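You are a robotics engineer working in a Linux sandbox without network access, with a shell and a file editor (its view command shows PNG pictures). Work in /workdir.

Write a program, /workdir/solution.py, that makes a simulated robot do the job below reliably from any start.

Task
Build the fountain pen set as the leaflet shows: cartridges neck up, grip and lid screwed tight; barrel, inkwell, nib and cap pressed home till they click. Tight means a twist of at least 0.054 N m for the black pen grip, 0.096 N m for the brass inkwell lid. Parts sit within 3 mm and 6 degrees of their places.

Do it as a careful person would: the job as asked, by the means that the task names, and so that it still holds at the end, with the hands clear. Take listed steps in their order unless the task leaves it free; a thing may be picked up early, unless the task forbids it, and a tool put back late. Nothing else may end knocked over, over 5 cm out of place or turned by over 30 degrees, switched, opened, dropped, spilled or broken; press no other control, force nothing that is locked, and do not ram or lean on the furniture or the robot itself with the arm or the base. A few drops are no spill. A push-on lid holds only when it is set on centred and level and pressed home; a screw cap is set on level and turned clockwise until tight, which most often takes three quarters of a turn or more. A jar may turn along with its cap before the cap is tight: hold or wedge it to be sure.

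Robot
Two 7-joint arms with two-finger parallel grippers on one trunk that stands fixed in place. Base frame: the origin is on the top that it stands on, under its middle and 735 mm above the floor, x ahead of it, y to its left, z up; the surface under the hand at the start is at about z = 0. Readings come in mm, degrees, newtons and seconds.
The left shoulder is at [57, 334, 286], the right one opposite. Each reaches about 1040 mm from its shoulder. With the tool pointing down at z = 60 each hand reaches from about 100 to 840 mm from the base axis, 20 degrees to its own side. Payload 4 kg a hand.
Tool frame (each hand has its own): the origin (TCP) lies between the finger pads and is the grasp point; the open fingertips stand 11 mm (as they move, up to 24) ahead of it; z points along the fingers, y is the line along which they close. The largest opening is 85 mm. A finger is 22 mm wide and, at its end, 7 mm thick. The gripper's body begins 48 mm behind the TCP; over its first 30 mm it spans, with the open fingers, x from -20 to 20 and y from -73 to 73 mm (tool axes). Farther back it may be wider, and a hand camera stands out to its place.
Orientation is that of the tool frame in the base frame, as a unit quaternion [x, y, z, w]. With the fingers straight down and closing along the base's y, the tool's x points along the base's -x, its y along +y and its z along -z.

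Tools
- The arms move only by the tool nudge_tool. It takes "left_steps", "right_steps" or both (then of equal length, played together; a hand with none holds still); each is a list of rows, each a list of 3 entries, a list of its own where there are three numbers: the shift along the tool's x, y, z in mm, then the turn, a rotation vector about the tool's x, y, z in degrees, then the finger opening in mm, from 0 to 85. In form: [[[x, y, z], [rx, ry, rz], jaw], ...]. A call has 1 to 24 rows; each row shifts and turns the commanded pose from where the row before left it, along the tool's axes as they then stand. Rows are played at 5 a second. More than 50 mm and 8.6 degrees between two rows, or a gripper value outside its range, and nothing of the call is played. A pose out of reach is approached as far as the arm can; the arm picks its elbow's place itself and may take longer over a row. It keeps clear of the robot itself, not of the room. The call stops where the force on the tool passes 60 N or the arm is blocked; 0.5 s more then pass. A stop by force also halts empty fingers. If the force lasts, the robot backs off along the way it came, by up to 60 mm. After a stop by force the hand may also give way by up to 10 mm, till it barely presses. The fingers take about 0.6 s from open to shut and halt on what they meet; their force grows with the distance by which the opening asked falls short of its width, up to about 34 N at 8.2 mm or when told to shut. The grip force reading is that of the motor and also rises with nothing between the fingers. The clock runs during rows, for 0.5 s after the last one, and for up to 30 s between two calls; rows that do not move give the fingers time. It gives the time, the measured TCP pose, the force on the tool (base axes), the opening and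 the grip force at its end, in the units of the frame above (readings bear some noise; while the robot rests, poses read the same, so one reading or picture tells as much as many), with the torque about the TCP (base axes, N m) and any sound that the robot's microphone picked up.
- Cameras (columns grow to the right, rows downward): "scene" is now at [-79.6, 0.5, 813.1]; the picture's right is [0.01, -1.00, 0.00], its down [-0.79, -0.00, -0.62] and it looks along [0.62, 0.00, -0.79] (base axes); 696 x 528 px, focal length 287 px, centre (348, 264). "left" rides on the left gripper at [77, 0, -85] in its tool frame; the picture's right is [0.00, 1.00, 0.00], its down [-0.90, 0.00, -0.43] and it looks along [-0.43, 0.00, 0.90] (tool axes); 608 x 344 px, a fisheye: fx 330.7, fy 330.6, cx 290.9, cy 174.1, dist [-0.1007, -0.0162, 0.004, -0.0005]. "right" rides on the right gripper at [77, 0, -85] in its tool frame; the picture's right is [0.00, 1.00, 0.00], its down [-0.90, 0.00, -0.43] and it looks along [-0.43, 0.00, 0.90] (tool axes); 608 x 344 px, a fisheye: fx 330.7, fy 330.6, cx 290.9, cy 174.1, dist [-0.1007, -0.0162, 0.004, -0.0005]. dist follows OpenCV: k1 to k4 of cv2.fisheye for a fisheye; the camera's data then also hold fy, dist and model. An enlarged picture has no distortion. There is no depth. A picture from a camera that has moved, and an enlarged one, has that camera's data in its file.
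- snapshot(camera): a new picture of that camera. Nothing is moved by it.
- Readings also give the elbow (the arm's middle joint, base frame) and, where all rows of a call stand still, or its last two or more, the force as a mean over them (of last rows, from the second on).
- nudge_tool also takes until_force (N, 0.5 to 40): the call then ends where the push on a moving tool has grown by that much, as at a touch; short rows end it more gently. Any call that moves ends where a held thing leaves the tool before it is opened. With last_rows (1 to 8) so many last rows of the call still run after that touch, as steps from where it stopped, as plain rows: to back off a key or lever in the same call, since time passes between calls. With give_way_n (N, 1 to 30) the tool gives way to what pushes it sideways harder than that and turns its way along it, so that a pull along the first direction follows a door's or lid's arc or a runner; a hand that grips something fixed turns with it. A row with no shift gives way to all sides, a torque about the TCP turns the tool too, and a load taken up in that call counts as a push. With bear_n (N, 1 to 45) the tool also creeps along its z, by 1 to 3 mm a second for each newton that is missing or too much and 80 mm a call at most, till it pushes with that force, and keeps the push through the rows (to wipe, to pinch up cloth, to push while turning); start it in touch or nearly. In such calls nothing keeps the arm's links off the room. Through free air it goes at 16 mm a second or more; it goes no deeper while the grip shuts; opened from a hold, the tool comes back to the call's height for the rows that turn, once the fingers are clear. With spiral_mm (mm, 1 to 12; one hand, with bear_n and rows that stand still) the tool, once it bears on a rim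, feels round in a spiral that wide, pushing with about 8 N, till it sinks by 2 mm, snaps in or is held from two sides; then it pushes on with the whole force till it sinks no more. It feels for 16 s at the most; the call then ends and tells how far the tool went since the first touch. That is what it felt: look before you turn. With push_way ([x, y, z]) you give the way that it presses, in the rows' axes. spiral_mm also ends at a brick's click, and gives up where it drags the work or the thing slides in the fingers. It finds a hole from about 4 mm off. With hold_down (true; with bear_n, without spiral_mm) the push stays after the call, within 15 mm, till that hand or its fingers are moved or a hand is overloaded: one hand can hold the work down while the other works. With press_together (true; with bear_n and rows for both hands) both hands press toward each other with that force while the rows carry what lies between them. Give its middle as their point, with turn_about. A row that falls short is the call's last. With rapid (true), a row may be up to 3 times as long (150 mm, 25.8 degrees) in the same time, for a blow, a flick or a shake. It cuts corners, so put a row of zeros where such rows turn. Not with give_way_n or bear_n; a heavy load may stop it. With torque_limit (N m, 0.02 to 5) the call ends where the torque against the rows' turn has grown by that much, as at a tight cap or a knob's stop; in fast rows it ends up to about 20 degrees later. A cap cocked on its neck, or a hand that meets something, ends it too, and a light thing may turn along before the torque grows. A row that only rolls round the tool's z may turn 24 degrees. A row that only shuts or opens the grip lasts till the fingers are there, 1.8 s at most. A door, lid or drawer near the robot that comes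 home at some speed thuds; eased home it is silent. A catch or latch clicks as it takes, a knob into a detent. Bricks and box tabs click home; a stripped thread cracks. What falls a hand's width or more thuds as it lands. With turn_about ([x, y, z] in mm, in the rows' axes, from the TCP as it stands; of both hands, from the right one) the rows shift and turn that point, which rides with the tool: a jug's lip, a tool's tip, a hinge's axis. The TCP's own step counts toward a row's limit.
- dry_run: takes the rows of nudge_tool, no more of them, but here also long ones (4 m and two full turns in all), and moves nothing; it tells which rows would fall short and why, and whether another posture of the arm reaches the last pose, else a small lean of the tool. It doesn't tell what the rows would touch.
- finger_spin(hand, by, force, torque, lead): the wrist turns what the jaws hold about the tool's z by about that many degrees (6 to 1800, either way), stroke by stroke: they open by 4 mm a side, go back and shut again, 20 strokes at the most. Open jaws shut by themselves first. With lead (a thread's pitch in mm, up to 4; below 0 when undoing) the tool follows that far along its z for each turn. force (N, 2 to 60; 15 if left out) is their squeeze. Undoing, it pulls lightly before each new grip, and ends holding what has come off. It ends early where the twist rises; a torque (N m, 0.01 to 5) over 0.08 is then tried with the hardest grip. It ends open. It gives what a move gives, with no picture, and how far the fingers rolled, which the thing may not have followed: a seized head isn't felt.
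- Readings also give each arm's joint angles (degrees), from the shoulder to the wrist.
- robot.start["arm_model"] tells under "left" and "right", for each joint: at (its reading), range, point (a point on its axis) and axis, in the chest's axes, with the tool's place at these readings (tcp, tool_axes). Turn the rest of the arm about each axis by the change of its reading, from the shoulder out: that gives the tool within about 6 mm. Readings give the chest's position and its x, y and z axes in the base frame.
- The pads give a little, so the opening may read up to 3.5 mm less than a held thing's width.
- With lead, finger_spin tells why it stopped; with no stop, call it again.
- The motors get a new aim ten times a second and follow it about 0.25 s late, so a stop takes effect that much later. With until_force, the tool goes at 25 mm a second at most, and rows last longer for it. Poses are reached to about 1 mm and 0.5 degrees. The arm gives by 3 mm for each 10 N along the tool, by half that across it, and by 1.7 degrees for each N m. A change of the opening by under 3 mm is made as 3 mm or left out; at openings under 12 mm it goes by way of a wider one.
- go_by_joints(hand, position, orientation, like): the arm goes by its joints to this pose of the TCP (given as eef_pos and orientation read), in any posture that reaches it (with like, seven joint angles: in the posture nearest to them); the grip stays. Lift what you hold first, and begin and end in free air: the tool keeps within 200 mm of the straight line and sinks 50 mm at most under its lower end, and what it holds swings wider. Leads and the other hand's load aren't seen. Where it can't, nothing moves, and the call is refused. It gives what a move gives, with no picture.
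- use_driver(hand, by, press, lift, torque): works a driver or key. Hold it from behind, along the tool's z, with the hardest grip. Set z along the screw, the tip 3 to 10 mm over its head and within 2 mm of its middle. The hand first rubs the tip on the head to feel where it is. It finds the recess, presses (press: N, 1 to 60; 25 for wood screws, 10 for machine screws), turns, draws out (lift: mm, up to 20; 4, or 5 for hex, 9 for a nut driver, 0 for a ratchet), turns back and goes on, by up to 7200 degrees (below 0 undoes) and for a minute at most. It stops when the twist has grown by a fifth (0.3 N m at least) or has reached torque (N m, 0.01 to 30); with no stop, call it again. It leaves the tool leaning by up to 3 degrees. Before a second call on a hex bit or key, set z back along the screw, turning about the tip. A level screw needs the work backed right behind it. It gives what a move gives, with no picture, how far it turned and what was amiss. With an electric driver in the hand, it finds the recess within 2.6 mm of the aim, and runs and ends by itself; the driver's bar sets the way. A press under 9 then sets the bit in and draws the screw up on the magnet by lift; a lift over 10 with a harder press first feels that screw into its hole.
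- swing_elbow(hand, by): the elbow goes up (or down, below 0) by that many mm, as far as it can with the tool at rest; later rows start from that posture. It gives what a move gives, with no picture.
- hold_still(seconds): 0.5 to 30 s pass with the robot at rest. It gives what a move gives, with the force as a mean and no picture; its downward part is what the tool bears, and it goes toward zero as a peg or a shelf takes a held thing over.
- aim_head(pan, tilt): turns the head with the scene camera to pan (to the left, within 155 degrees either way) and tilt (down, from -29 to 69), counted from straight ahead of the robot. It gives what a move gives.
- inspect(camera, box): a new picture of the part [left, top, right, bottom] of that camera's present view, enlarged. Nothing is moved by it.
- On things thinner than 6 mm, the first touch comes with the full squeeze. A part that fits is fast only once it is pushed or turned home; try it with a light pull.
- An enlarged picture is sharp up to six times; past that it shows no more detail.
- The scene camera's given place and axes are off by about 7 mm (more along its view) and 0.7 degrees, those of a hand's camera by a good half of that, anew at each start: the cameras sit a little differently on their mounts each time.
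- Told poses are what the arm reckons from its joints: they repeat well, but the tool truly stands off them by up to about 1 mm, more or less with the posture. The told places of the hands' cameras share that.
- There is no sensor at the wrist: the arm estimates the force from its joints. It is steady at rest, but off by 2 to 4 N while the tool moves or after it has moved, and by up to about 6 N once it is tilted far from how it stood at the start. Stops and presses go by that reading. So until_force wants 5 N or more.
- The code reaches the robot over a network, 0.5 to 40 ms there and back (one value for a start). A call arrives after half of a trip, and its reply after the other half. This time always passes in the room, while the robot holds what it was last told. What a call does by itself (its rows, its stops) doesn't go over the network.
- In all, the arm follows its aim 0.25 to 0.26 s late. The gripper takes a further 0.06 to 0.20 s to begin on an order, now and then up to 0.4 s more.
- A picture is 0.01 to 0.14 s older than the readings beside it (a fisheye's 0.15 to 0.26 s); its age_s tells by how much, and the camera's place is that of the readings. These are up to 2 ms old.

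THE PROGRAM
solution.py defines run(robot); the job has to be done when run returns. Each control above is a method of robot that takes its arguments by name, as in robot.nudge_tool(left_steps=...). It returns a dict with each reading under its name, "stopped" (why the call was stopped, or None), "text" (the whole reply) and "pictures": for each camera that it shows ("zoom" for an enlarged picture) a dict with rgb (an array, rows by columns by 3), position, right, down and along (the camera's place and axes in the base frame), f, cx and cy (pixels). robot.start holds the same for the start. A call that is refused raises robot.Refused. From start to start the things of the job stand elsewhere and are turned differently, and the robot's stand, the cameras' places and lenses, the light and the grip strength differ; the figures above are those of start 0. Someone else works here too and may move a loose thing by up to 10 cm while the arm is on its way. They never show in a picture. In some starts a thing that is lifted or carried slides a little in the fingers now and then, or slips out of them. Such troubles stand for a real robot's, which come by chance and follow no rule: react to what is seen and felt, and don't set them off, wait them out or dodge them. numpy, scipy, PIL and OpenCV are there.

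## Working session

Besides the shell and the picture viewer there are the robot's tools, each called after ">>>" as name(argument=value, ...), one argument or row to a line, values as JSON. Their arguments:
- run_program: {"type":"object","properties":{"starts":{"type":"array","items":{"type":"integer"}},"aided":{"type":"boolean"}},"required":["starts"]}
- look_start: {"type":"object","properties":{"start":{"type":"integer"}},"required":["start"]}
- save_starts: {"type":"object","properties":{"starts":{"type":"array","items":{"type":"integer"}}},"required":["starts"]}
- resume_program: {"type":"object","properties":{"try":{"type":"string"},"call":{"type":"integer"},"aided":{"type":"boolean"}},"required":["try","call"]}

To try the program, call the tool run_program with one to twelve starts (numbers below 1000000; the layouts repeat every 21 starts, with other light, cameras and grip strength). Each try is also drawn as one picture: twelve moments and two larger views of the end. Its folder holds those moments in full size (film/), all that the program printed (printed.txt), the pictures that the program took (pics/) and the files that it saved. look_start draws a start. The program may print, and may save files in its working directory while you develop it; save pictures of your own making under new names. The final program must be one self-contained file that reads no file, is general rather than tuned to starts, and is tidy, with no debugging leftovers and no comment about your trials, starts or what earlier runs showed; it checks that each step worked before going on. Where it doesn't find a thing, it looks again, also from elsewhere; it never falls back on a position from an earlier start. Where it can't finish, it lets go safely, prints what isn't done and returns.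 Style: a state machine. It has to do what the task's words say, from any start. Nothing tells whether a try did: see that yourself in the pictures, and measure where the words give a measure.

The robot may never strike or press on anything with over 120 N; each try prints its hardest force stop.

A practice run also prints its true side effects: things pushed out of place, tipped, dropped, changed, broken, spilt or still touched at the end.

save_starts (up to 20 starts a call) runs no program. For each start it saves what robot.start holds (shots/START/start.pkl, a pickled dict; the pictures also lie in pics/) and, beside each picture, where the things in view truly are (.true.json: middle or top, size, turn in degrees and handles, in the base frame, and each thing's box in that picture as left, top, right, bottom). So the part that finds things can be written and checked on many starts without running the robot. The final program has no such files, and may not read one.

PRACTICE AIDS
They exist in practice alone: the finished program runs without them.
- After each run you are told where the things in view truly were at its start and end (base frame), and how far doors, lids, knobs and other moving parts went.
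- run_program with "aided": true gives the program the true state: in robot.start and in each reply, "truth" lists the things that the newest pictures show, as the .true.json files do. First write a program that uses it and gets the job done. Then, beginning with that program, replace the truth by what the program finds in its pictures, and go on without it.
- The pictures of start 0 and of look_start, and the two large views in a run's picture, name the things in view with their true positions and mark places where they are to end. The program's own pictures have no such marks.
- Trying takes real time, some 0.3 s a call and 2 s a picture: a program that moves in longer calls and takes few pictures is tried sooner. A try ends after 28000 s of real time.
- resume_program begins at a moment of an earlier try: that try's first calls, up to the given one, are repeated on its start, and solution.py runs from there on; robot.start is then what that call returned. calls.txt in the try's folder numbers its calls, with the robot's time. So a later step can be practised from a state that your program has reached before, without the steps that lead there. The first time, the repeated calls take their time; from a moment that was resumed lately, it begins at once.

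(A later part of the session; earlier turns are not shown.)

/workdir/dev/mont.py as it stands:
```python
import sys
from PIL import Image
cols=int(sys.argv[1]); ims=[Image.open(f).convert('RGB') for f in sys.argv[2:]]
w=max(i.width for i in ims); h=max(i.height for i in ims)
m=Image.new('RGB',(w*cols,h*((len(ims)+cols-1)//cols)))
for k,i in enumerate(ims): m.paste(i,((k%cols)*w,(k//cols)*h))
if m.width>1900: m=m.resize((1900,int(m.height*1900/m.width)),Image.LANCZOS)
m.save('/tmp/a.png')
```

```bash
cd /workdir/dev; cat src/4_*.py src/7_*.py
```

```text
# -------------------------------------------------------------------- arms

WRIST_BACK = 310.0
MAX_ROWS = 24


class Link:
    """The line to the robot: keeps the newest readings, and counts the catches heard to snap in and not to pop out again."""

    def __init__(self, robot):
        self.robot, self.readings, self.clicks = robot, robot.start, 0

    def call(self, control, **arguments):
        try:
            reply = getattr(self.robot, control)(**arguments)
        except self.robot.Refused as refusal:
            raise Setback(f"{control} was refused: {refusal}") from refusal
        if "left_eef_pos" in reply:
            self.readings = reply
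        heard = " ".join(line for line in reply["text"].splitlines() if line.startswith("heard:"))
        self.clicks += heard.count("snap") - heard.count("pop")
        return reply


class Arm:
    def __init__(self, link, name):
        self.link, self.name = link, name
        self.side = 1 if name == "left" else -1
        self.shoulder = vec(58, 334 * self.side, 286)
        self.rest = pointing_down((250, 740 * self.side, 300), 0)
        self.jaw = 85.0
        self.noted = None, None

    def reading(self, what):
        return self.link.readings[f"{self.name}_{what}"]

    @property
    def tool(self):
        readings, pose = self.noted
        if readings is self.link.readings:
            return pose
        return Pose(self.reading("eef_pos"), Rotation.from_quat(self.reading("orientation")).as_matrix())

    def note(self, tool):
        """Takes a finer reading of the tool's pose, which holds till the next readings come."""
        self.noted = self.link.readings, tool

    @property
    def width(self):
        return self.reading("gripper_width")

    @property
    def upthrust(self):
        return self.reading("force")[2]

    def to_wrist(self, tool):
        return tool.origin - WRIST_BACK * tool.axes[:, 2] - self.shoulder

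    def swing(self, tool):
        """How far the camera faces away from straight out; the last joint has to make up for it."""
        return wrap(heading_and_lean(tool)[0] - bearing(self.to_wrist(tool)))

    def path(self, start, goal, start_swing, pace, roll_pace=8.0):
        """Poses from start to goal, a row apart, that never wind the last joint through its end."""
        heading0, lean0 = heading_and_lean(start)
        heading1, lean1 = heading_and_lean(goal)
        wanted = self.swing(goal) - start_swing + bearing(self.to_wrist(goal)) - bearing(self.to_wrist(start))
        roll = wanted + wrap(heading1 - heading0 - wanted)
        shift = goal.origin - start.origin
        turn = abs(roll) + np.linalg.norm(lean1 - lean0)
        count = int(np.ceil(max(np.linalg.norm(shift) / pace, turn / roll_pace, 1)))
        return [pointing_down(start.origin + t * shift, heading0 + t * roll, lean0 + t * (lean1 - lean0))
                for t in np.arange(1, count + 1) / count]

    def play(self, rows, **options):
        for first in range(0, len(rows), MAX_ROWS):
            reply = self.link.call("nudge_tool", **{f"{self.name}_steps": rows[first:first + MAX_ROWS]}, **options)
            if reply["stopped"]:
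                break
        return reply

    def row(self, shift=(0, 0, 0), turn=(0, 0, 0)):
        return [[float(v) for v in shift], [float(v) for v in turn], float(self.jaw)]

    def move(self, *goals, pace=35.0, roll_pace=8.0, **options):
        """Goes through the goals and returns why the robot stopped short, if it did."""
        poses = [self.tool]
        joint = -self.side * self.reading("joint angles")[6]
        swing = joint + wrap(self.swing(poses[0]) - joint)
        for goal in goals:
            poses += self.path(poses[-1], goal, swing, pace, roll_pace)
            swing = self.swing(goal)
        steps = [a.inverse() @ b for a, b in zip(poses, poses[1:])]
        return self.play([self.row(step.origin, rotvec_of(step.axes)) for step in steps], **options)["stopped"]

    def shift(self, by, pace=15.0, **options):
        return self.move(self.tool.shifted(by), pace=pace, **options)

    def roll(self, angle, pace, sink=0.0, **options):
        """Turns about the tool's z, clockwise as seen from behind it."""
        count = int(np.ceil(abs(angle) / pace))
        return self.play([self.row(sink / count * Z, angle / count * Z)] * count, **options)["stopped"]

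    def set_jaw(self, opening):
        self.jaw = opening
        self.play([self.row()] * 3)
        return self.width

    def unfold(self):
        """Takes the elbow-up posture at the arm's resting place, unless the arm stands so."""
        out = abs(bearing(self.to_wrist(self.rest)))
        like = [-out, 20, 0, 83, 0, 77, out]
        if near(self.tool, self.rest, 10, 10) and np.allclose(self.reading("joint angles"), like, atol=25):
            return
        self.link.call("go_by_joints", hand=self.name, position=self.rest.origin.tolist(),
                       orientation=Rotation.from_matrix(self.rest.axes).as_quat().tolist(), like=like)


# ------------------------------------------------------------------- plans

REACH = (255.0, 720.0)  # of the wrist, from the shoulder
MAX_SWING = 145.0
LEANS = (0, 8, -8, 15, -15)
GAPS = (8, 5, 3)  # between an open finger and what it is to grasp
HEADROOM = 16.0
PEN_HEIGHT = 160.0
DETOUR = 6.0  # the cost of first shifting a part to where there is more room
PASSING = 3.5  # the usual cost of passing a part from hand to hand
MEETING = vec(350, 0, 0)  # the hands pass things over above this spot


@dataclass(frozen=True)
class Step:
    """A step of the leaflet. Heights are those of the part's foot, in the stand's frame."""
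    part: str
    fastening: str   # "click", "push" or "screw"
    spot: tuple
    clear: float     # above this it is clear of what it goes on
    entered: float   # below this it has surely gone in
    let_go: float
    home: float
    turns: int = 0

    def seat(self, height, turn=0.0):
        return upright((*self.spot, height), turn)


STEPS = [
    Step("barrel", "click", (0, 0), 48, 44, 22, 22),
    Step("cartridge 1", "push", (0, 0), 92, 83, 59, 32),
    Step("grip", "screw", (0, 0), 105, 96, 88, 85, turns=3),
    Step("nib", "click", (0, 0), 120, 116, 110, 110),
    Step("cap", "click", (0, 0), 144, 112, 97, 97),
    Step("inkwell", "click", (-58, 0), 21, 18, 13, 13),
    Step("lid", "screw", (-58, 0), 53, 51.7, 49, 45, turns=2),
    Step("cartridge 2", "push", (58, 17.8), 42, 38, 22, 22),
    Step("cartridge 3", "push", (58, -17.8), 42, 38, 22, 22),
]


def step_of(name):
    return next(step for step in STEPS if step.part == name)


def raised(tool, rise):
    """The tool's pose drawn back upward, as steeply as can be without moving the fingers sideways."""
    way = Z - tool.axes[2, 1] * tool.axes[:, 1]
    return tool.shifted(rise * way / way[2])


@dataclass
class Plan:
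    """A pose for a hand, reached from `rise` above it."""
    arm: Arm
    tool: Pose
    cost: float
    width: float = 0.0    # of what comes between the fingers
    opening: float = 0.0
    rise: float = 0.0
    aside: bool = False

    @property
    def hover(self):
        return raised(self.tool, self.rise)

    def costlier(self, by):
        return replace(self, cost=self.cost + by)


def cheapest(plans):
    return min(plans, key=lambda plan: plan.cost, default=Plan(None, Pose(), np.inf))


def feasible(plan, purpose):
    if plan.cost == np.inf:
        raise Setback(f"no hand gets into place to {purpose}")
    return plan


@functools.lru_cache
def hand_points(*openings):
    """Points all over the hand, with the fingers at each of the openings."""
    boxes = [(box, 4.0 if k < 6 else 12.0) for opening in openings for k, box in enumerate(hand_boxes(opening))]
    return np.vstack([grid(*(np.linspace(low, high, int((high - low) / spacing) + 2) for low, high in box))
                      for box, spacing in dict.fromkeys(boxes)])


def crowding(relief, tool, *openings):
    """The cost of how near the hand comes to things."""
    points = hand_points(*openings)
    lift = np.where(points[:, 2] < -40, 3.0, 0.3)
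    points = tool.place(points)
    for margin, cost in ((12, 0.0), (8, 0.4), (4, 1.2), (2, 4.0), (0, 9.0)):
        if np.all(points[:, 2] - lift > relief.under(points, margin)):
            return cost
    return np.inf


def screening(relief, tool, rise):
    """The cost of something standing between the fingertips' goal and the camera of the hand above it."""
    sight = np.linspace(tool.place(MOUNT.origin) + rise * Z, tool.place(20 * Z), 40)[:30]
    return 4.0 * np.any(sight[:, 2] < relief.under(sight, 4))


def hands_meet(one, its_opening, other, other_opening):
    points = one.local(other.place(hand_points(other_opening)))[:, None]
    spans = vec(*hand_boxes(its_opening))
    margins = np.where(np.arange(len(spans)) < 6, 1.5, 10.0)[:, None]
    return ((points > spans[..., 0] - margins) & (points < spans[..., 1] + margins)).all(-1).any()


def strain(arm, tool):
    """The cost of how near a pose comes to the arm's limits."""
    reach, swing = np.linalg.norm(arm.to_wrist(tool)), abs(arm.swing(tool))
    if not REACH[0] <= reach <= REACH[1] or swing > MAX_SWING:
        return np.inf
    return (max(0.0, REACH[0] + 35 - reach, reach - REACH[1] + 60) / 45) ** 2 + (swing / 130) ** 4


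def leant(tips, heading, lean, width):
    """The tool's pose with the fingertips' middle at a point, leant about the line along which they close."""
    tool = pointing_down(tips, heading)
    tool = tool.turned(lean * tool.axes[:, 1])
    return tool.shifted(-fingertip(width) * tool.axes[:, 2])


def droop(lean):
    """How far a leaning fingertip's lower corner is below its middle."""
    return 11 * abs(np.sin(np.radians(lean)))


def lean_cost(lean):
    return (lean / 11) ** 2


@functools.lru_cache
def from_above(pinch, width, headings, leans=LEANS):
    """Tool poses in an upright part's frame, each with its cost."""
    return [(leant((pinch + droop(lean)) * Z, heading, lean, width), lean_cost(lean))
            for heading in headings for lean in leans]


def grasps_by_top(name, part=Pose()):
    """Grasps from which a part can be put in, each as the tool's pose, the width held and a cost."""
    kind = kind_of(name)
    return [(part @ tool, kind.width, cost + (name == "cap") * (heading_and_lean(tool)[0] / 60) ** 2)
            for tool, cost in from_above(kind.pinch, kind.width, kind.headings)]


def grasps_at(spot, headings, width, relief, banks=(0,)):
    """Grasps that reach as far beyond a spot as there is room for; `banks` lean the hand to the side."""
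    grasps = []
    for heading, lean, bank in itertools.product(headings, LEANS, banks):
        tool = leant(spot, heading, lean, width)
        tool = tool.turned(bank * tool.axes[:, 0], spot)
        points = tool.place(hand_points(width, width + 2 * GAPS[-1]))
        depths = {min(8.0, (points[:, 2] - relief.under(points, margin)).min() - 1.2) for margin in (0, 4)}
        grasps += [(tool.shifted(depth * tool.axes[:, 2]), width, lean_cost(lean) + lean_cost(bank) + 1 / depth)
                   for depth in depths if depth > 1]
    return grasps


def grasps_by_foot(kind, part, relief):
    """Grasps of a part that lies or is upside down; they leave its top free for the other hand."""
    if part.tilt > 150:
        return grasps_at(part.place((kind.waist + 3) * Z), [part.spun(turn).yaw for turn in kind.headings], kind.width, relief)
    along = bearing(part.axes[:, 2])
    return grasps_at(part.place(kind.waist * Z), (along, along + 180), kind.width, relief, kind.banks)


def grasps_anyhow(kind, part, relief):
    """Grasps that will do to shift a part: anywhere along it, or by its two ends."""
    if part.tilt < 30:
        return [(part @ tool, kind.width, cost) for tool, cost in from_above(kind.pinch, kind.width, kind.headings)]
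    if part.tilt > 150:
        return grasps_by_foot(kind, part, relief)
    length, along, grasps = kind.shape.length, bearing(part.axes[:, 2]), []
    for waist in np.linspace(-4, length + 4, 9):
        grasps += [(tool, width, cost + abs(waist - length / 2) / 20) for tool, width, cost in grasps_at(
            part.place(waist * Z), (along, along + 180), kind.width, relief, kind.banks)]
    for offset in (-7, 0, 7) if kind.shape is not NIB else ():
        grasps += [(tool, width, cost + 1 + abs(offset) / 7) for tool, width, cost in grasps_at(
            middle_of(kind.shape, part) + offset * level(along + 90), (along + 90, along - 90), length, relief)]
    return grasps


class Planner:
    """Chooses hands and their poses."""

    def __init__(self, world, arms):
        self.world, self.arms = world, arms
        self.failed = []  # poses that a hand didn't get to or on with

    def other(self, arm):
        return self.arms[arm is self.arms[0]]

    def rate(self, arm, tool, width, rise, relief, gaps=GAPS):
        """A plan for a pose, with the fingers as far open beside a width as there is room for."""
        cost = strain(arm, tool) + strain(arm, tool.shifted(rise * Z))
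        if cost == np.inf:
            return Plan(arm, tool, cost)
        distance, angle = apart(arm.tool.at_height(0), tool.at_height(0))
        cost += 0.4 * min(1.0, distance / 10) + 0.3 * min(1.0, angle / 15) + screening(relief, tool, rise)
        cost += sum(1 + 2 * near(pose.at_height(0), tool.at_height(0), 50, 40) for other, pose in self.failed if other is arm)
        return cheapest(Plan(arm, tool, cost + (gaps[0] - gap) / 5 + crowding(relief, tool, width, width + 2 * gap),
                             width, min(85.0, width + 2 * gap), rise) for gap in gaps)

    def seating(self, step):
        """A function that plans, for an arm and the part's pose in its hand, where to put the part in."""
        kind, relief, known = kind_of(step.part), self.world.relief(self.world.column(step.spot)), {}
        seats = [self.world.stand @ step.seat(step.let_go, turn) for turn in np.arange(0, 360, kind.symmetry or 15)]

        def plan(arm, part):
            plans = []
            for tool in (seat @ part.inverse() for seat in seats):
                key = arm, *np.round(tool.axes.ravel(), 2)
                if key not in known:
                    known[key] = self.rate(arm, tool, kind.width, step.clear + HEADROOM - step.let_go, relief, gaps=(4,))
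                plans.append(known[key])
            return cheapest(plans)

        return plan

    def pick(self, step):
        """Where to grasp a loose part so that it can go on to its place, or else to somewhere with more room."""
        kind, part = kind_of(step.part), self.world.loose[step.part]
        relief, seating = self.world.relief([step.part]), self.seating(step)
        top = part.place(kind.shape.corners)[:, 2].max()

        def rated(arm, grasps):
            return [self.rate(arm, tool, width, max(40.0, top + HEADROOM + fingertip(0) - tool.origin[2]), relief).costlier(cost)
                    for tool, width, cost in grasps]

        plans = []
        for arm in self.arms:
            if part.tilt < 30:
                plans += [plan.costlier(seating(arm, plan.tool.inverse() @ part).cost)
                          for plan in rated(arm, grasps_by_top(step.part, part)) if plan.cost < np.inf]
            else:
                plans += self.with_passing(rated(arm, grasps_by_foot(kind, part, relief)), step, part)
        if cheapest(plans).cost > DETOUR + PASSING * (part.tilt >= 30) and not self.world.racked(step.part):
            plans += [replace(plan.costlier(DETOUR + PASSING * (part.tilt >= 30)), aside=True) for arm in self.arms
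                      for plan in rated(arm, grasps_anyhow(kind, part, relief))]
        return feasible(cheapest(plans), f"pick up the {step.part}")

    def with_passing(self, plans, step, part):
        """The best plan with the hand's camera toward either end of the part, with the cost of passing the part on."""
        best = [cheapest(plan for plan in plans if end * plan.tool.axes[:, 0] @ part.axes[:, 2] >= 0) for end in (1, -1)]
        return [plan.costlier(self.passing(Hold(plan.arm, step.part, plan.tool.inverse() @ part), step)[1].cost)
                for plan in best if plan.cost < np.inf]

    def passing(self, hold, step, meeting=None):
        """The giving hand's pose, unless that is settled, and the plan for the hand that takes the part by its top."""
        kind, giver, taker = kind_of(hold.name), hold.arm, self.other(hold.arm)
        relief, seating = self.world.relief(), self.seating(step)
        toward = taker.side * Y
        lean = unit(np.cross(-Z, toward)) * np.clip(hold.slant / 2, 40, 90)
        heading = bearing(toward if hold.part.axes[0, 2] > 0 else -toward)
        best = None, cheapest([])
        for offer in [meeting] if meeting else [pointing_down(MEETING + z * Z, heading, lean) for z in range(130, 280, 35)]:
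            cost = strain(giver, offer) + crowding(relief, offer, kind.width + 16) + offer.origin[2] / 100
            for tool, _, extra in grasps_by_top(hold.name, offer @ hold.part):
                extra += 2 * (tool.axes[:, 1] @ offer.axes[:, 1]) ** 2  # crossed fingers centre the part both ways
                if cost + extra + strain(taker, tool) >= best[1].cost:
                    continue
                plan = self.rate(taker, tool, kind.width, 0.0, relief, gaps=(8,)).costlier(cost + extra)
                if plan.cost < best[1].cost and not hands_meet(offer, kind.width + 16, tool, plan.opening):
                    plan = plan.costlier(seating(taker, tool.inverse() @ offer @ hold.part).cost)
                    best = (offer, plan) if plan.cost < best[1].cost else best
        return best

    def at_part(self, name, pinch, width, headings=ALL_ROUND, leans=LEANS, gap=5):
        """Plans for the fingertips at a height on a built-in part once it is home, for both arms and all headings."""
        step = step_of(name)
        part, relief = self.world.stand @ step.seat(step.home), self.world.relief(self.world.column(step.spot))
        rise = max(0.0, self.world.top_at(step.spot) + HEADROOM - part.origin[2] - pinch)
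        return [self.rate(arm, part @ tool, width, rise, relief, (gap,)).costlier(cost)
                for arm in self.arms for tool, cost in from_above(pinch, width, headings, leans)]

    def strokes(self, step):
        """The plan for the start of the screwing strokes, and how far each of them turns."""
        plans = self.at_part(step.part, kind_of(step.part).pinch, kind_of(step.part).width, leans=(0,))
        options = []
        for ring in (plans[:len(ALL_ROUND)], plans[len(ALL_ROUND):]):
            for first, count in itertools.product(range(len(ring)), range(2, 11)):
                worst = max(ring[first - k].cost for k in range(count + 1))
                options.append((ring[first].costlier(3 * worst + 48 / count), 15.0 * count))
        plan, stroke = min(options, key=lambda option: option[0].cost)
        return feasible(plan, f"screw the {step.part}"), stroke

    def viewpoints(self, spot):
        """Two plans for one hand, from which its camera sees a spot from different sides."""
        relief, plans = self.world.relief(), []
        for arm, heading, rise in itertools.product(self.arms, range(0, 360, 30), (80, 120, 160)):
            low = pointing_down(spot + 20 * Z, heading)
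            cost = crowding(relief, raised(low, rise - HEADROOM), 85.0) + screening(relief, low, rise) + rise / 50
            plans.append(Plan(arm, low, cost + strain(arm, raised(low, rise)), rise=rise))
        first = feasible(cheapest(plans), "look closely")
        second = cheapest(plan for plan in plans if plan.arm is first.arm and 80 < apart(plan.tool, first.tool)[1] < 130)
        return first, feasible(second, "look closely")

    def free_spot(self, hold):
        """Where to set a held part down on the board, well away from everything."""
        shape, relief, board = kind_of(hold.name).shape, self.world.relief(), self.world.board
        plans = []
        for spot in board.place(grid(range(-320, 321, 40), range(-100, 101, 40), (0,))):
            room = sum(relief.under(spot, margin) <= BOARD_TOP + 1 for margin in (30, 50, 70))
            tool = pointing_down(spot, bearing(spot - hold.arm.shoulder))
            if hold.slant < 30:
                tool = tool.turned(turn_between((tool @ hold.part).axes[:, 2], Z))
            tool = tool.shifted((BOARD_TOP - (tool @ hold.part).place(shape.corners)[:, 2].min()) * Z)
            if room:
                plan = self.rate(hold.arm, tool, hold.arm.width, shape.span + HEADROOM, relief)
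                plans.append(plan.costlier(np.linalg.norm(spot - board.origin) / 200 - 2 * room))
        return feasible(cheapest(plans), f"set down the {hold.name}")

    def route(self, arm, goal, hold):
        """Poses that lead up, across and down to a goal, no higher than it takes to clear everything."""
        relief, start, points = self.world.relief(), arm.tool, hand_points(round(arm.width), round(arm.jaw))
        if hold and hold.arm is arm:
            points = np.vstack([points, hold.part.place(kind_of(hold.name).shape.skin)])
        cruise, unknown = 0.0, 0.0 if "stand" in self.world.loose else PEN_HEIGHT
        for pose in [start, *arm.path(start, goal, arm.swing(start), 12.0)]:
            placed, wrist = pose.place(points), arm.to_wrist(pose)
            over_things = (np.maximum(relief.under(placed, 10), unknown) + HEADROOM - 4 - placed[:, 2]).max()
            over_shoulder = np.sqrt(max(0.0, REACH[0] ** 2 - wrist[:2] @ wrist[:2])) - abs(wrist[2])
            cruise = max(cruise, pose.origin[2] + max(over_things, over_shoulder if over_shoulder > 0 else -np.inf))
        up = [start.at_height(cruise)] if cruise > start.origin[2] + 1 else []
        over = [goal.at_height(cruise)] if cruise > goal.origin[2] + 1 else []
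        return [*up, *over, goal]
```

```bash
cd /workdir/dev; cat lg.sh st.sh ok.py; ls /workdir; ls /workdir/tries 2>/dev/null | tail -12; cat dbg.py
```

```text
#!/bin/bash
# lg.sh RUN FROM TO [q]  (q: hide plain moves)
f=$(ls -d /workdir/runs/$1* | head -1)/log.txt
awk -v a=${2:-0} -v b=${3:-99999} '$1>=a && $1<=b' $f | grep -v 'keep stand\|== SURVEY' | { if [ -n "$4" ]; then grep -v '  \. .* w [0-9.]* *$'; else cat; fi; } | sed 's/stopped in row//; s/(left hand): the//; s/(right hand): the//; s/ \+/ /g; s/until_force/uf/; s/ \. nudge//; s/force on the tool changed.*as mu[a-z]*/TOUCH/' | cut -c1-170
#!/bin/bash
# st.sh RUN : states and setbacks
f=$(ls -d /workdir/runs/$1* | head -1)/log.txt
grep "== \|SETBACK" $f | grep -v SURVEY | sed 's/== //; s/cartridge /c/; s/!! SETBACK/!!/' | awk '{$2=""; printf "%s|", $0}' | sed 's/  */ /g'; echo; tail -1 $f
"""ok.py RUNPREFIX: last truth of each part in the stand's frame (aided runs), screw totals, clicks"""
from rp import *
for r in sorted(sum((glob.glob('/workdir/runs/%s*'%a) for a in sys.argv[1:]),[])):
    if not os.path.exists(r+'/rec.pkl'): continue
    R=records(r); last={}; carts={}; first=None; heard=[]; fmax=0
    for x in R:
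        if x[0]!='call': continue
        heard+=[w for l in x[4].get('text','').splitlines() if l.startswith('heard') for w in l[6:].replace(',',' ').split()]
        for h in('left','right'): fmax=max(fmax,np.linalg.norm(x[4].get(h+'_force',[0])))
        T={o['name'].split()[-1]:o for o in x[4].get('truth') or []}
        if 'stand' in T: S=T['stand']; first=first or S
        if first is None: continue
        P=upright(S['centre'][:2]+[S['foot_top_z'][0]],S['yaw'])
        for o in x[4].get('truth') or []:
            k=o['name'].split()[-1]; p=P.local(o['centre'])
            if k=='cartridge':
                for st in STEPS:
                    if st.part.startswith(k) and np.linalg.norm(p[:2]-st.spot)<8: last[st.part]=(p,o['tilt'],o['yaw']-S['yaw'])
            elif k in KINDS: last[k]=(p,o['tilt'],o['yaw']-S['yaw'])
    out=[]
    for st in STEPS:
        if st.part not in last: out.append(st.part+' ??'); continue
        p,t,y=last[st.part]; k=kind_of(st.part); e=p-(*st.spot,st.home+k.shape.length/2); y=wrap(y,k.symmetry) if k.symmetry and st.part!='nib' else 0
        if np.linalg.norm(e)>1.9 or t>2 or abs(y)>3.5: out.append('%s e%s t%d y%d'%(st.part,e,t,y))
    tots=[]
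    for part,host in (('grip','barrel'),('lid','inkwell')):
        ms=[x for x in R if x[0]=='mark' and x[2]=='Job.screw' and x[4]['steps'][0]==part]
        if not ms: continue
        n=ms[0][1]; tot=0; l=None
        for x in R:
            if x[0]=='call' and n-3<=x[1] and x[4].get('truth'):
                T={o['name'].split()[-1]:o for o in x[4]['truth']}
                if part not in T or host not in T: continue
                rel=T[part]['yaw']-T[host]['yaw']
                if l is not None: tot+=(l-rel+30)%360-30
                l=rel
        tots.append(tot)
    print(os.path.basename(r),'totals',tots,{w:heard.count(w) for w in set(heard)},'Fmax %.0f'%fmax,'stand moved %.0f'%np.linalg.norm(np.subtract(S['centre'],first['centre'])),'|',*out)
dev
pics
runs
shots
solution.py
start0


# ---- dev only
import sys, pickle, time, base64, traceback
np.set_printoptions(precision=1, suppress=True, linewidth=220)
class G: n = 0; job = None; truth = []; log = None; rec = None; t = 0; live = True; resume = None; stop = None; seen = {}
def L(*a):
    s = '%4d %5.0f ' % (G.n, G.t) + ' '.join(str(x) for x in a)
    if G.log: G.log.write(s + '\n'); G.log.flush()
    else: print(s)
def pp(p): return (p.origin.copy(), p.axes.copy())
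def snap(j):
    w, e = j.world, j.eyes
    return dict(fixed={k: pp(v[1]) for k, v in w.fixed.items()}, loose={k: pp(v) for k, v in w.loose.items()}, built={k: pp(v) for k, v in w.built.items()},
        mounts={k: pp(v) for k, v in e.mounts.items()}, tones=dict(e.tones), head=pp(e.head), steps=[s.part for s in j.steps],
        lenses={k: dict(f=v['f'], cx=v['cx'], cy=v['cy'], shape=v['rgb'].shape) for k, v in e.lenses.items()},
        hold=j.hold and (j.hold.arm.name, j.hold.name, pp(j.hold.part), {k: v for k, v in vars(j.hold).items() if k not in ('arm', 'name', 'part')}), jaws=[a.jaw for a in j.arms], clicks=j.link.clicks,
        leads={k: [(pp(f.pose), f.score) for f in v] for k, v in e.leads.items()}, plain={k: v for k, v in vars(j).items() if isinstance(v, (bool, int, float))}, n=G.n)
def restore(j, s):
    w, e = j.world, j.eyes
    w.fixed = {k: (LEAFLET if k == 'leaflet' else FIXTURES[k][0], Pose(*v)) for k, v in s['fixed'].items()}
    w.loose = {k: Pose(*v) for k, v in s['loose'].items()}; w.built = {k: Pose(*v) for k, v in s['built'].items()}
    e.mounts = {k: Pose(*v) for k, v in s['mounts'].items()}; e.tones = dict(s['tones']); e.head = Pose(*s['head'])
    e.lenses = {k: dict(v, rgb=np.zeros(v['shape'], np.uint8)) for k, v in s['lenses'].items()}
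    j.steps = [x for x in STEPS if x.part in s['steps']]
    for a, v in zip(j.arms, s['jaws']): a.jaw = v
    h = s['hold']; j.hold = h and Hold(j.arms[h[0] == 'right'], h[1], Pose(*h[2]), **h[3])
    e.leads = {k: [Fit(Pose(*p), sc) for p, sc in v] for k, v in s.get('leads', {}).items()}
    vars(j).update(s['plain']); j.link.clicks = s.get('clicks', 0)
    if 'clicks' not in s: j.clicks_due = int(j.steps[0].fastening == 'click' and not (j.fastened and j.steps[0].part in w.built))
def terr(name, pose):
    k = name.split()[0]; shape = kind_of(name).shape
    c = [o for o in G.truth if o['name'].split()[-1] == k]
    if not c: return 'no truth'
    m = middle_of(shape, pose); o = min(c, key=lambda o: np.linalg.norm(m - o['centre']))
    return 'err %s tilt %.0f/%s yaw %.1f/%s' % (m - o['centre'], pose.tilt, o['tilt'], pose.yaw if pose.tilt < 45 else bearing(pose.axes[:, 2]), o['yaw'])
_call = Link.call
def call(s, control, **a):
    r = _call(s, control, **a); G.n += 1; G.t = r.get('time_s', G.t)
    if r.get('truth'): G.truth = r['truth']
    if G.rec:
        q = {k: v for k, v in r.items() if k != 'pictures'}; q['pictures'] = {k: {x: y for x, y in v.items() if x != 'rgb'} for k, v in (r.get('pictures') or {}).items()}
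        pickle.dump(('call', G.n, control, a, q), G.rec); G.rec.flush()
    if control not in ('inspect', 'snapshot', 'hold_still', 'aim_head'):
        h = a.get('hand') or ('left' if 'left_steps' in a else 'right')
        L('   .', control[:5], h[0], len(a.get(h + '_steps', [])), {k: v for k, v in a.items() if k not in ('left_steps', 'right_steps', 'hand', 'position', 'orientation', 'like', 'push_way')} or '', np.array(r[h + '_eef_pos']), 'F', np.array(r[h + '_force']), 'w', r[h + '_gripper_width'], (r['stopped'] or '')[:70], [l for l in r['text'].splitlines() if l.startswith('heard')] or '')
    return r
Link.call = call
def enc(a): return ('arm', a.name) if isinstance(a, Arm) else ('step', a.part) if isinstance(a, Step) else ('hold',) if isinstance(a, Hold) else ('pose', pp(a)) if isinstance(a, Pose) else ('plain', a) if isinstance(a, (str, int, float, list, tuple, np.ndarray)) else ('other',)
def wrapm(cls, name, after=None, mark=False, before=None):
    f = getattr(cls, name)
    def g(s, *a, **k):
        if mark and G.rec: pickle.dump(('mark', G.n, cls.__name__ + '.' + name, [enc(x) for x in a], snap(G.job)), G.rec); G.rec.flush()
        if before: before(s, *a)
        t = time.process_time(); r = f(s, *a, **k)
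        if after: after(r, time.process_time() - t, s, *a)
        return r
    setattr(cls, name, g)
def entering(name):
    def f(s):
        L('==', name.upper(), s.steps[0].part if s.steps else '')
        if G.stop and G.stop(s, name): raise SystemExit
    return f
for _s in State:
    if _s is not State.DONE: wrapm(Job, _s.name.lower(), mark=True, before=entering(_s.name.lower()))
def dplan(p): return 'none' if p.arm is None else '%s at %s swing %.0f lean %.0f cost %.1f open %.0f%s' % (p.arm.name, p.tool.origin, p.arm.swing(p.tool), np.linalg.norm(heading_and_lean(p.tool)[1]), p.cost, p.opening, ' ASIDE' * p.aside)
wrapm(Job, 'aim', mark=True)
wrapm(Picture, 'bears_out', after=lambda r, *a: setattr(G, 'score', r))
wrapm(Eyes, 'fit_freely', after=lambda r, t, s, name, pics, spot: L('  fit_freely', name, spot, '%.2f' % r.score, terr(name, r.pose), 'cpu %.0f' % t))
for _m in ('find_board', 'survey', 'scan', 'sight'): wrapm(Eyes, _m, mark=True, after=lambda r, t, s, *a, _m=_m: t > 3 and L('  ', _m, 'cpu %.0f' % t))
wrapm(Eyes, 'calibrate', mark=True, after=lambda r, t, s, arm, rack: L('  calibrate', arm.name, (MOUNT.inverse() @ s.mounts[arm.name]).origin, rotvec_of(MOUNT.axes.T @ s.mounts[arm.name].axes), 'rack off', r - s.world.fixed[rack][1].origin, 'cpu %.0f' % t))
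wrapm(Eyes, 'keep', after=lambda r, t, s, name, fit, *a: L('  keep', name, '%.2f' % fit.score, fit.pose.origin, terr(name, fit.pose)))
def _ih(s, picture, hold, *a): G.was = hold.part
wrapm(Eyes, 'in_hand', before=_ih, after=lambda r, t, s, pic, hold, *a: L('  in_hand', hold.name, '%.2f' % pic.scores(kind_of(hold.name).shape, r)[0], 'moved', hold.part.origin - G.was.origin, rotvec_of(hold.part.axes @ G.was.axes.T), terr(hold.name, r), 'seen yaw %.1f' % with_roll_seen(pic, 'cap', r).yaw if hold.name == 'cap' else ''))
wrapm(Eyes, 'barrel_turn', mark=True, after=lambda r, t, s, *a: L('  barrel_turn %.1f' % r, terr('barrel', s.world.stand.spun(r) @ s.world.built['barrel'])))
wrapm(Eyes, 'offered', mark=True, before=_ih, after=lambda r, t, s, taker, hold, offer: L('  offered', hold.name, '%.2f' % G.score, 'moved', hold.part.origin - G.was.origin, rotvec_of(hold.part.axes @ G.was.axes.T), terr(hold.name, offer @ hold.part)))
wrapm(Eyes, 'host', after=lambda r, t, s, pic, step: L('  host off stand', s.world.stand.local(r.place((*step.spot, step.entered))) - (*step.spot, step.entered), rotvec_of(s.world.stand.axes.T @ r.axes)))
wrapm(Eyes, 'seated', mark=True, after=lambda r, t, s, arm, step: L('  seated', step.part, '%.2f' % G.score, r and 'proud %.1f %s' % (s.world.built[step.part].origin[2] - step.home, terr(step.part, r))))
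wrapm(Planner, 'pick', after=lambda r, t, s, *a: L('  plan pick', dplan(r)))
wrapm(Planner, 'passing', after=lambda r, t, s, *a: sys._getframe(2).f_code.co_name == 'hand_over' and L('  plan pass', r[0] and r[0].origin, dplan(r[1])))
wrapm(Planner, 'strokes', after=lambda r, t, s, *a: L('  plan strokes', r[1], dplan(r[0])))
wrapm(Job, 'feel_in', after=lambda r, t, s, *a: L('  feel_in', r, 'foot %.1f' % foot_height(a[0], a[2])))
wrapm(Job, 'press', after=lambda r, t, s, arm, step, goal, idle, *a: L('  press', r, 'goal %.1f idle %.1f' % (goal, idle)))
_sb = Setback.__init__
Setback.__init__ = lambda s, *a: (L('!! SETBACK', *a), _sb(s, *a))[1]
def run(robot):
    G.log, G.rec = open('log.txt', 'w'), open('rec.pkl', 'wb')
    robot.start.setdefault('pictures', {})
    pickle.dump(('call', 0, 'start', {}, {k: v for k, v in robot.start.items() if k != 'pictures'}), G.rec)
    G.job = j = Job(robot)
    try:
        if G.resume:
            name, s = pickle.loads(base64.b64decode(G.resume)); restore(j, s); G.n = s['n']
            first = [State[name.upper()]]; o = j.orient; j.orient = lambda: first.pop() if first else o()
        j.run()
    except SystemExit: print('dev stop')
    except Exception: L(traceback.format_exc()); print(traceback.format_exc())
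    L('END cpu %.0f' % time.process_time())
```

```bash
cd /workdir/dev; cat nib_t.py; echo ------; cat seat_t.py; echo -----; cat rp.py; echo ----; cat pic.py; echo ----; cat tr.py
```

```text
from rp import *
G.log=open('/dev/null','w')
def cases():
    for tag,n,what,shot,cam,tool,w,tone,pose,st in pickle.load(open('/workdir/dev/nibs.pkl','rb')):
        j=Job(type('R',(),{'start':{'pictures':{}}})); restore(j,st); pose=Pose(*pose)
        yield tag[2:].replace('_start','.')+what[5:8],shot,Picture(shot,Pose(*cam),tone,[(finger_shapes(w),Pose(*tool))]).screened(j.world.things(['nib']),pose.origin,60),pose
if __name__=='__main__':
    ims=[]
    for tag,shot,pic,pose in list(cases())[-16:]:
        P=pic.project(pose.place(NIB.corners)); c=(P.min(0)+P.max(0))/2; h=np.ptp(P,axis=0).max()*.6+5
        raw=cv2.warpAffine(shot['rgb'],np.array([[1,0,h-c[0]],[0,1,h-c[1]]])*115/h,(230,230),flags=cv2.INTER_CUBIC)
        cv2.putText(raw,'%s %.2f e%.2f'%(tag,pic.bears_out(NIB,pose),pic.edge_scores(NIB,pose)[0]),(3,14),0,.5,(0,255,0))
        ims.append(np.vstack([raw,draw(shot,pic,[(NIB,pose)],230)]))
    cv2.imwrite('/tmp/a.png',np.vstack([np.hstack(ims[i:i+8]) for i in range(0,len(ims),8)])[...,::-1])
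------
from rp import *
ims=[]
def T(name,pose):
    k=name.split()[0]; c=[o for o in G.truth if o['name'].split()[-1]==k]; m=middle_of(kind_of(name).shape,pose); return min(c,key=lambda o:np.linalg.norm(m-o['centre']))
G.log=open('/dev/null','w'); rows={}
for r in sys.argv[1:]:
    R=records(r)
    for m in [x for x in R if x[0]=='mark' and x[2]=='Eyes.seated']:
        j,fk,f=setup(r,m,R); st=f.args[1]; b=j.world.stand@j.world.built[st.part]; was=j.world.built[st.part].origin[2]
        try: p=f()
        except Setback as e: p=None
        o=T(st.part,b); tz=o['foot_top_z'][0]-9
        rows.setdefault((st.part[:9]+('1' if st.part[-1]=='1' else ''),tz>st.home+2),[]).append('%s'%('NONE' if p is None else '%.1f(%.2f)'%(j.world.built[st.part].origin[2]-tz,G.score)))
        if os.environ.get('SHOW') and os.environ['SHOW'] in st.part:
            d=fk.shots[-1]; a=f.args[0]; pic=Picture(d,a.tool@j.eyes.mounts[a.name],j.eyes.tones[a.name]); sh=kind_of(st.part).shape; q=p or b
            ims.append(draw(d,pic.screened(j.world.things([st.part]),q.origin,100),[(sh,q)],300))
for k,v in rows.items(): print(k,*v)
if ims:
    ims+=[ims[0]*0]*(-len(ims)%5); cv2.imwrite('/tmp/a.png',np.vstack([np.hstack(ims[i:i+5]) for i in range(0,len(ims),5)])[...,::-1])
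-----
"""offline replay helpers"""
from lib import *
import os,json
exec(compile(open('/workdir/dev/dbg.py').read(),'/workdir/dev/dbg.py','exec'))
class Stop(Exception): pass
def rdir(r): return sorted(glob.glob('/workdir/runs/%s*'%r))[0] if not str(r).startswith('/') else r
def records(r):
    out=[]; f=open(rdir(r)+'/rec.pkl','rb')
    while True:
        try: out.append(pickle.load(f))
        except Exception: return out
class Fake:
    class Refused(Exception): pass
    def __init__(s,r,recs,n):
        s.dir=rdir(r); s.calls={x[1]:x for x in recs if x[0]=='call'}; s.n=n; k=n
        while k not in s.calls or 'left_eef_pos' not in s.calls[k][4]: k=k-1 if k>0 else 0
        s.start=dict(s.calls[k][4],pictures={}); s.shots=[]
        for k in sorted(s.calls):
            if k<=n and s.calls[k][4].get('truth'): G.truth=s.calls[k][4]['truth']
    def __getattr__(s,c):
        def f(**a):
            s.n+=1
            if s.n not in s.calls or s.calls[s.n][2]!=c: raise Stop('%d: wanted %s'%(s.n,c))
            r=dict(s.calls[s.n][4]); r['pictures']={k:dict(v,rgb=cv2.imread('%s/pics/%03d_%s.png'%(s.dir,picno(s.dir,s.calls,s.n),k))[...,::-1].copy()) for k,v in r['pictures'].items()}
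            s.shots+=list(r['pictures'].values()); return r
        return f
def picno(d,calls,n):
    nums=sorted({int(os.path.basename(f)[:-4].split('_')[0]) for f in glob.glob(d+'/pics/*.png')}-{0}); have=[k for k in sorted(calls) if k and calls[k][4].get('pictures')]
    return nums[len(nums)-len(have)+have.index(n)]
def marks(r,name=None): return [x for x in records(r) if x[0]=='mark' and (name is None or x[2].endswith('.'+name))]
def setup(r,m,recs=None):
    fk=Fake(r,recs or records(r),m[1]); G.n=m[1]; G.job=j=Job(fk); restore(j,m[4])
    dec=lambda a:{'arm':lambda:j.arms[a[1]=='right'],'step':lambda:next(s for s in STEPS if s.part==a[1]),'hold':lambda:j.hold,'pose':lambda:Pose(*a[1]),'plain':lambda:a[1],'other':lambda:None}[a[0]]()
    c,n=m[2].split('.'); return j,fk,functools.partial(getattr(j if c=='Job' else j.eyes,n),*map(dec,m[3]))
def replay(r,name,n):
    m=[x for x in marks(r,name) if x[1]>=n][0]; j,fk,f=setup(r,m)
    try: res=f()
    except (Stop,Setback) as e: res=e
    return j,fk,res
def resume(r,name,n,extra=''):
    m=[x for x in marks(r) if x[2]=='Job.'+name and x[1]>=n][0]
    open('/tmp/res.py','w').write('G.resume=%r\n%s\n'%(base64.b64encode(pickle.dumps((name,m[4]))),extra))
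    os.system('/workdir/dev/build.sh /workdir/dev/dbg.py /tmp/res.py'); print('resume at call',m[1])
if __name__=='__main__':
    if sys.argv[1]=='resume': resume(sys.argv[2],sys.argv[3],int(sys.argv[4]),*sys.argv[5:])
    else: print(replay(sys.argv[1],sys.argv[2],int(sys.argv[3]))[2])
----
"""pic.py RUN call... -> /tmp/a.png of the pictures returned by these calls"""
from rp import *
r=sys.argv[1]; R=records(r); calls={x[1]:x for x in R if x[0]=='call'}; fs=[]
for n in map(int,sys.argv[2:]):
    while not calls[n][4].get('pictures'): n-=1
    fs+=['%s/pics/%03d_%s.png'%(rdir(r),picno(rdir(r),calls,n),k) for k in calls[n][4]['pictures']]
os.system('python /workdir/dev/mont.py %d %s'%(min(3,len(fs)),' '.join(fs)))
----
from rp import *
r,a,b=sys.argv[1],int(sys.argv[2]),int(sys.argv[3]); names=sys.argv[4:]; last={}
for x in records(r):
    if x[0]=='call' and a<=x[1]<=b and x[4].get('truth'):
        out=[]
        for o in x[4]['truth']:
            k=o['name'].split()[-1]
            if k in names:
                s='%s %s y%s t%s |'%(k,[int(v) for v in o['centre']],o['yaw'],o['tilt'])
                key=(k,round(o['centre'][0]/40),round(o['centre'][1]/30)) if k=='cartridge' else k
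                if last.get(key)!=s: out.append(s); last[key]=s
        if out: print(x[1],x[2][:5],*out)
```

```bash
cd /workdir/dev; ./lg.sh 044_start27 280 320 q; python tr.py 044_start27 1 330 lid; echo; ./lg.sh 044_start28 215 290 q
```

```text
 280 541 in_hand inkwell 0.83 moved [-0.8 0. 0.1] [-0. -0.8 0.2] err [-0.4 1. 0.2] tilt 1/0 yaw -21.2/69.0 
 280 541 host off stand [ 0. -0. -0.] [0. 0. 0.]
 282 546 l 8 {'uf': 7.0} [218.6 31.6 61. ] F [ 0.9 -0.1 2.4] w 42.0 8 TOUCH 
 282 546 feel_in True foot 14.4
 285 548 l 2 [219.1 31.6 59.9] F [ 2.5 3.4 20.6] w 42.0 ['heard: snap']
 286 549 press True goal 59.6 idle 0.0
 288 552 == CHECK inkwell
 291 554 host off stand [ 0. -0. -0.] [0. 0. 0.]
 291 554 seated inkwell 0.82 proud -0.6 err [-0.7 -0.5 -0.6] tilt 0/0 yaw 69.0/69.0
 294 561 == PICK lid
 294 561 plan pick right at [ 417.3 -184.8 36. ] swing -23 lean 0 cost 1.1 open 48
 297 568 keep lid 0.01 [ 408.6 -192.3 9.1] err [-16.4 -82.3 -0.4] tilt 0/0 yaw 0.0/-59.0
 297 568 == EXAMINE lid
 297 568 !! SETBACK the lid is nowhere in sight
 297 568 == RECOVER lid
 302 577 keep lid 0.79 [ 427.2 -109. 9.1] err [ 2.2 1. -0.4] tilt 0/0 yaw 0.0/-59.0
 302 577 == PICK lid
 302 577 plan pick right at [ 427.2 -109. 36. ] swing -31 lean 0 cost 1.1 open 48
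 306 584 keep lid 0.83 [ 426.4 -110.3 9.1] err [ 1.4 -0.3 -0.4] tilt 0/0 yaw 0.0/-59.0
 306 584 plan pick right at [ 426.4 -110.3 36. ] swing -31 lean 0 cost 0.8 open 48
 310 592 == INSERT lid
 313 595 in_hand lid 0.68 moved [-0.2 -0.1 -0.1] [-0.1 -0.1 -0. ] err [ 0.7 -0.6 -0.3] tilt 0/1 yaw 53.8/-6.0 
 313 595 host off stand [ 0.3 0.1 -0. ] [ 0.2 1.2 -0.1]
 315 599 r 5 {'uf': 7.0} [220.6 33.7 84.7] F [ 0.8 -0.1 2.3] w 31.5 ['heard: pop']
 315 599 feel_in True foot 48.9
 316 600 r 3 [220.4 33.9 83.5] F [-0.2 -0.5 0.1] w 40.9 ['heard: snap']
 317 601 == SCREW lid
 317 601 plan strokes 90.0 left at [221. 33. 80.9] swing -5 lean 0 cost 17.3 open 42
1 go_by lid [415, -185, 16] y-63.0 t0 |
295 nudge lid [425, -110, 16] y-59.0 t0 |
308 nudge lid [425, -111, 16] y-60.0 t1 |
309 nudge lid [425, -110, 26] y-60.0 t1 |
310 nudge lid [426, -110, 57] y-60.0 t1 |
311 nudge lid [219, 33, 84] y-5.0 t1 |
312 hold_ lid [219, 33, 84] y-6.0 t1 |
314 nudge lid [220, 34, 73] y-6.0 t1 |
315 nudge lid [220, 34, 65] y-6.0 t0 |
325 nudge lid [220, 34, 64] y-96.0 t0 |
329 nudge lid [220, 34, 64] y174.0 t0 |

 218 399 == HAND_OVER cap
 218 399 plan pass [350. 0. 130.] left at [350. 41.8 150. ] swing 77 lean 41 cost 5.5 open 32
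 222 407 in_hand cap 0.68 moved [-0.1 -0.1 -0. ] [-0.4 -0. -0. ] err [0.5 1. 1. ] tilt 41/42 yaw 90.6/147.0 seen yaw 90.6
 222 407 plan pass [349.4 0.7 129.3] left at [349.4 42.5 149.4] swing 77 lean 41 cost 5.5 open 32
 226 414 offered cap 0.70 moved [ 0.7 -1.2 0.3] [-36.1 0.5 -4. ] err [2. 0.9 0. ] tilt 42/42 yaw 134.7/147.0
 226 414 plan pass [349.4 0.7 129.3] left at [351.2 42.6 148.3] swing 112 lean 42 cost 6.8 open 32
 229 418 offered cap 0.60 moved [-0.6 0.2 0.4] [-12.1 0. -1.9] err [1.6 1.7 0.1] tilt 42/42 yaw 146.8/147.0
 229 418 plan pass [349.4 0.7 129.3] left at [350.8 43.5 148.3] swing 125 lean 42 cost 7.1 open 32
 232 420 offered cap 0.65 moved [-0.5 0.4 -0.2] [-0.2 0.3 -0.1] err [1.2 2.1 0.4] tilt 42/42 yaw 147.2/147.0
 232 420 plan pass [349.4 0.7 129.3] left at [350.3 43.9 148.6] swing 125 lean 42 cost 6.9 open 32
 238 438 == INSERT cap
 242 447 in_hand cap 0.52 moved [ 0.9 0.1 -2. ] [ 0.2 1.2 -0.2] err [-0.7 -0.5 3.6] tilt 1/1 yaw -88.9/-89.0 seen yaw -88.5
 242 447 host off stand [ 0.2 0.4 -0. ] [-1. 0.2 0.7]
 244 453 l 24 {'uf': 7.0} [247. 119. 176.9] F [ 1.6 -0.9 0.3] w 16.0 15 TOUCH 
 245 471 feel_in False foot 123.3
 249 474 in_hand cap 0.50 moved [-0. 0. 0.] [ 0.2 -0.1 -0.1] err [-0.6 -0.7 3.2] tilt 1/1 yaw -90.9/-91.0 seen yaw -90.6
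 249 474 host off stand [-0.5 0.8 -0. ] [-1.5 -0.3 0.6]
 252 478 in_hand cap 0.49 moved [ 0. -0. 0.] [ 0.1 0. -0. ] err [-0.8 -0.2 3.3] tilt 0/0 yaw -89.9/-90.0 seen yaw -89.6
 252 478 host off stand [-0.4 0.9 -0. ] [-1.1 0.1 0.5]
 254 484 l 24 {'uf': 7.0} [247.5 119.4 176.9] F [ 0.8 -1.3 -0.3] w 16.0 16 TOUCH 
 255 501 feel_in False foot 123.5
 260 505 in_hand cap 0.48 moved [-0. 0. 0.] [-0. 0. 0.] err [-1.4 -1. 3.9] tilt 1/0 yaw -88.8/-89.0 seen yaw -88.5
 260 505 host off stand [-0.3 0.3 -0. ] [-1. -1.2 -0.1]
 262 512 l 24 {'uf': 7.0} [248.4 120.4 177. ] F [ 1.1 -2.8 0.8] w 16.0 16 TOUCH 
 263 529 feel_in False foot 123.7
 266 532 !! SETBACK the cap doesn't go in
 266 532 == RECOVER cap
 269 536 == INSERT cap
 272 543 in_hand cap 0.48 moved [ 0. -0. 0.] [ 0. -0. -0.1] err [-0.6 -0.1 3.3] tilt 0/1 yaw -89.3/-90.0 seen yaw -88.8
 272 543 host off stand [-0.8 2.4 -0.1] [-1.6 -0.3 0.3]
 274 552 l 24 {'uf': 7.0} [247.4 119.5 156.6] F [ 0.5 -1.7 0.1] w 16.0 24 TOUCH 
 274 552 feel_in True foot 103.3
 277 555 l 2 [247.5 118.3 153.5] F [-2.3 -1.5 16.7] w 16.0 ['heard: snap']
 278 555 press True goal 150.3 idle -1.7
 281 559 == CHECK cap
 286 572 host off stand [ 0. 0. -0.] [0. 0. 0.]
 286 572 seated cap 0.68 proud -2.6 err [-1.6 2.6 -2.6] tilt 0/1 yaw -89.2/-90.0
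 290 579 == PICK inkwell
 290 579 plan pick right at [431. -46.7 46.5] swing 68 lean 8 cost 2.5 open 58
```

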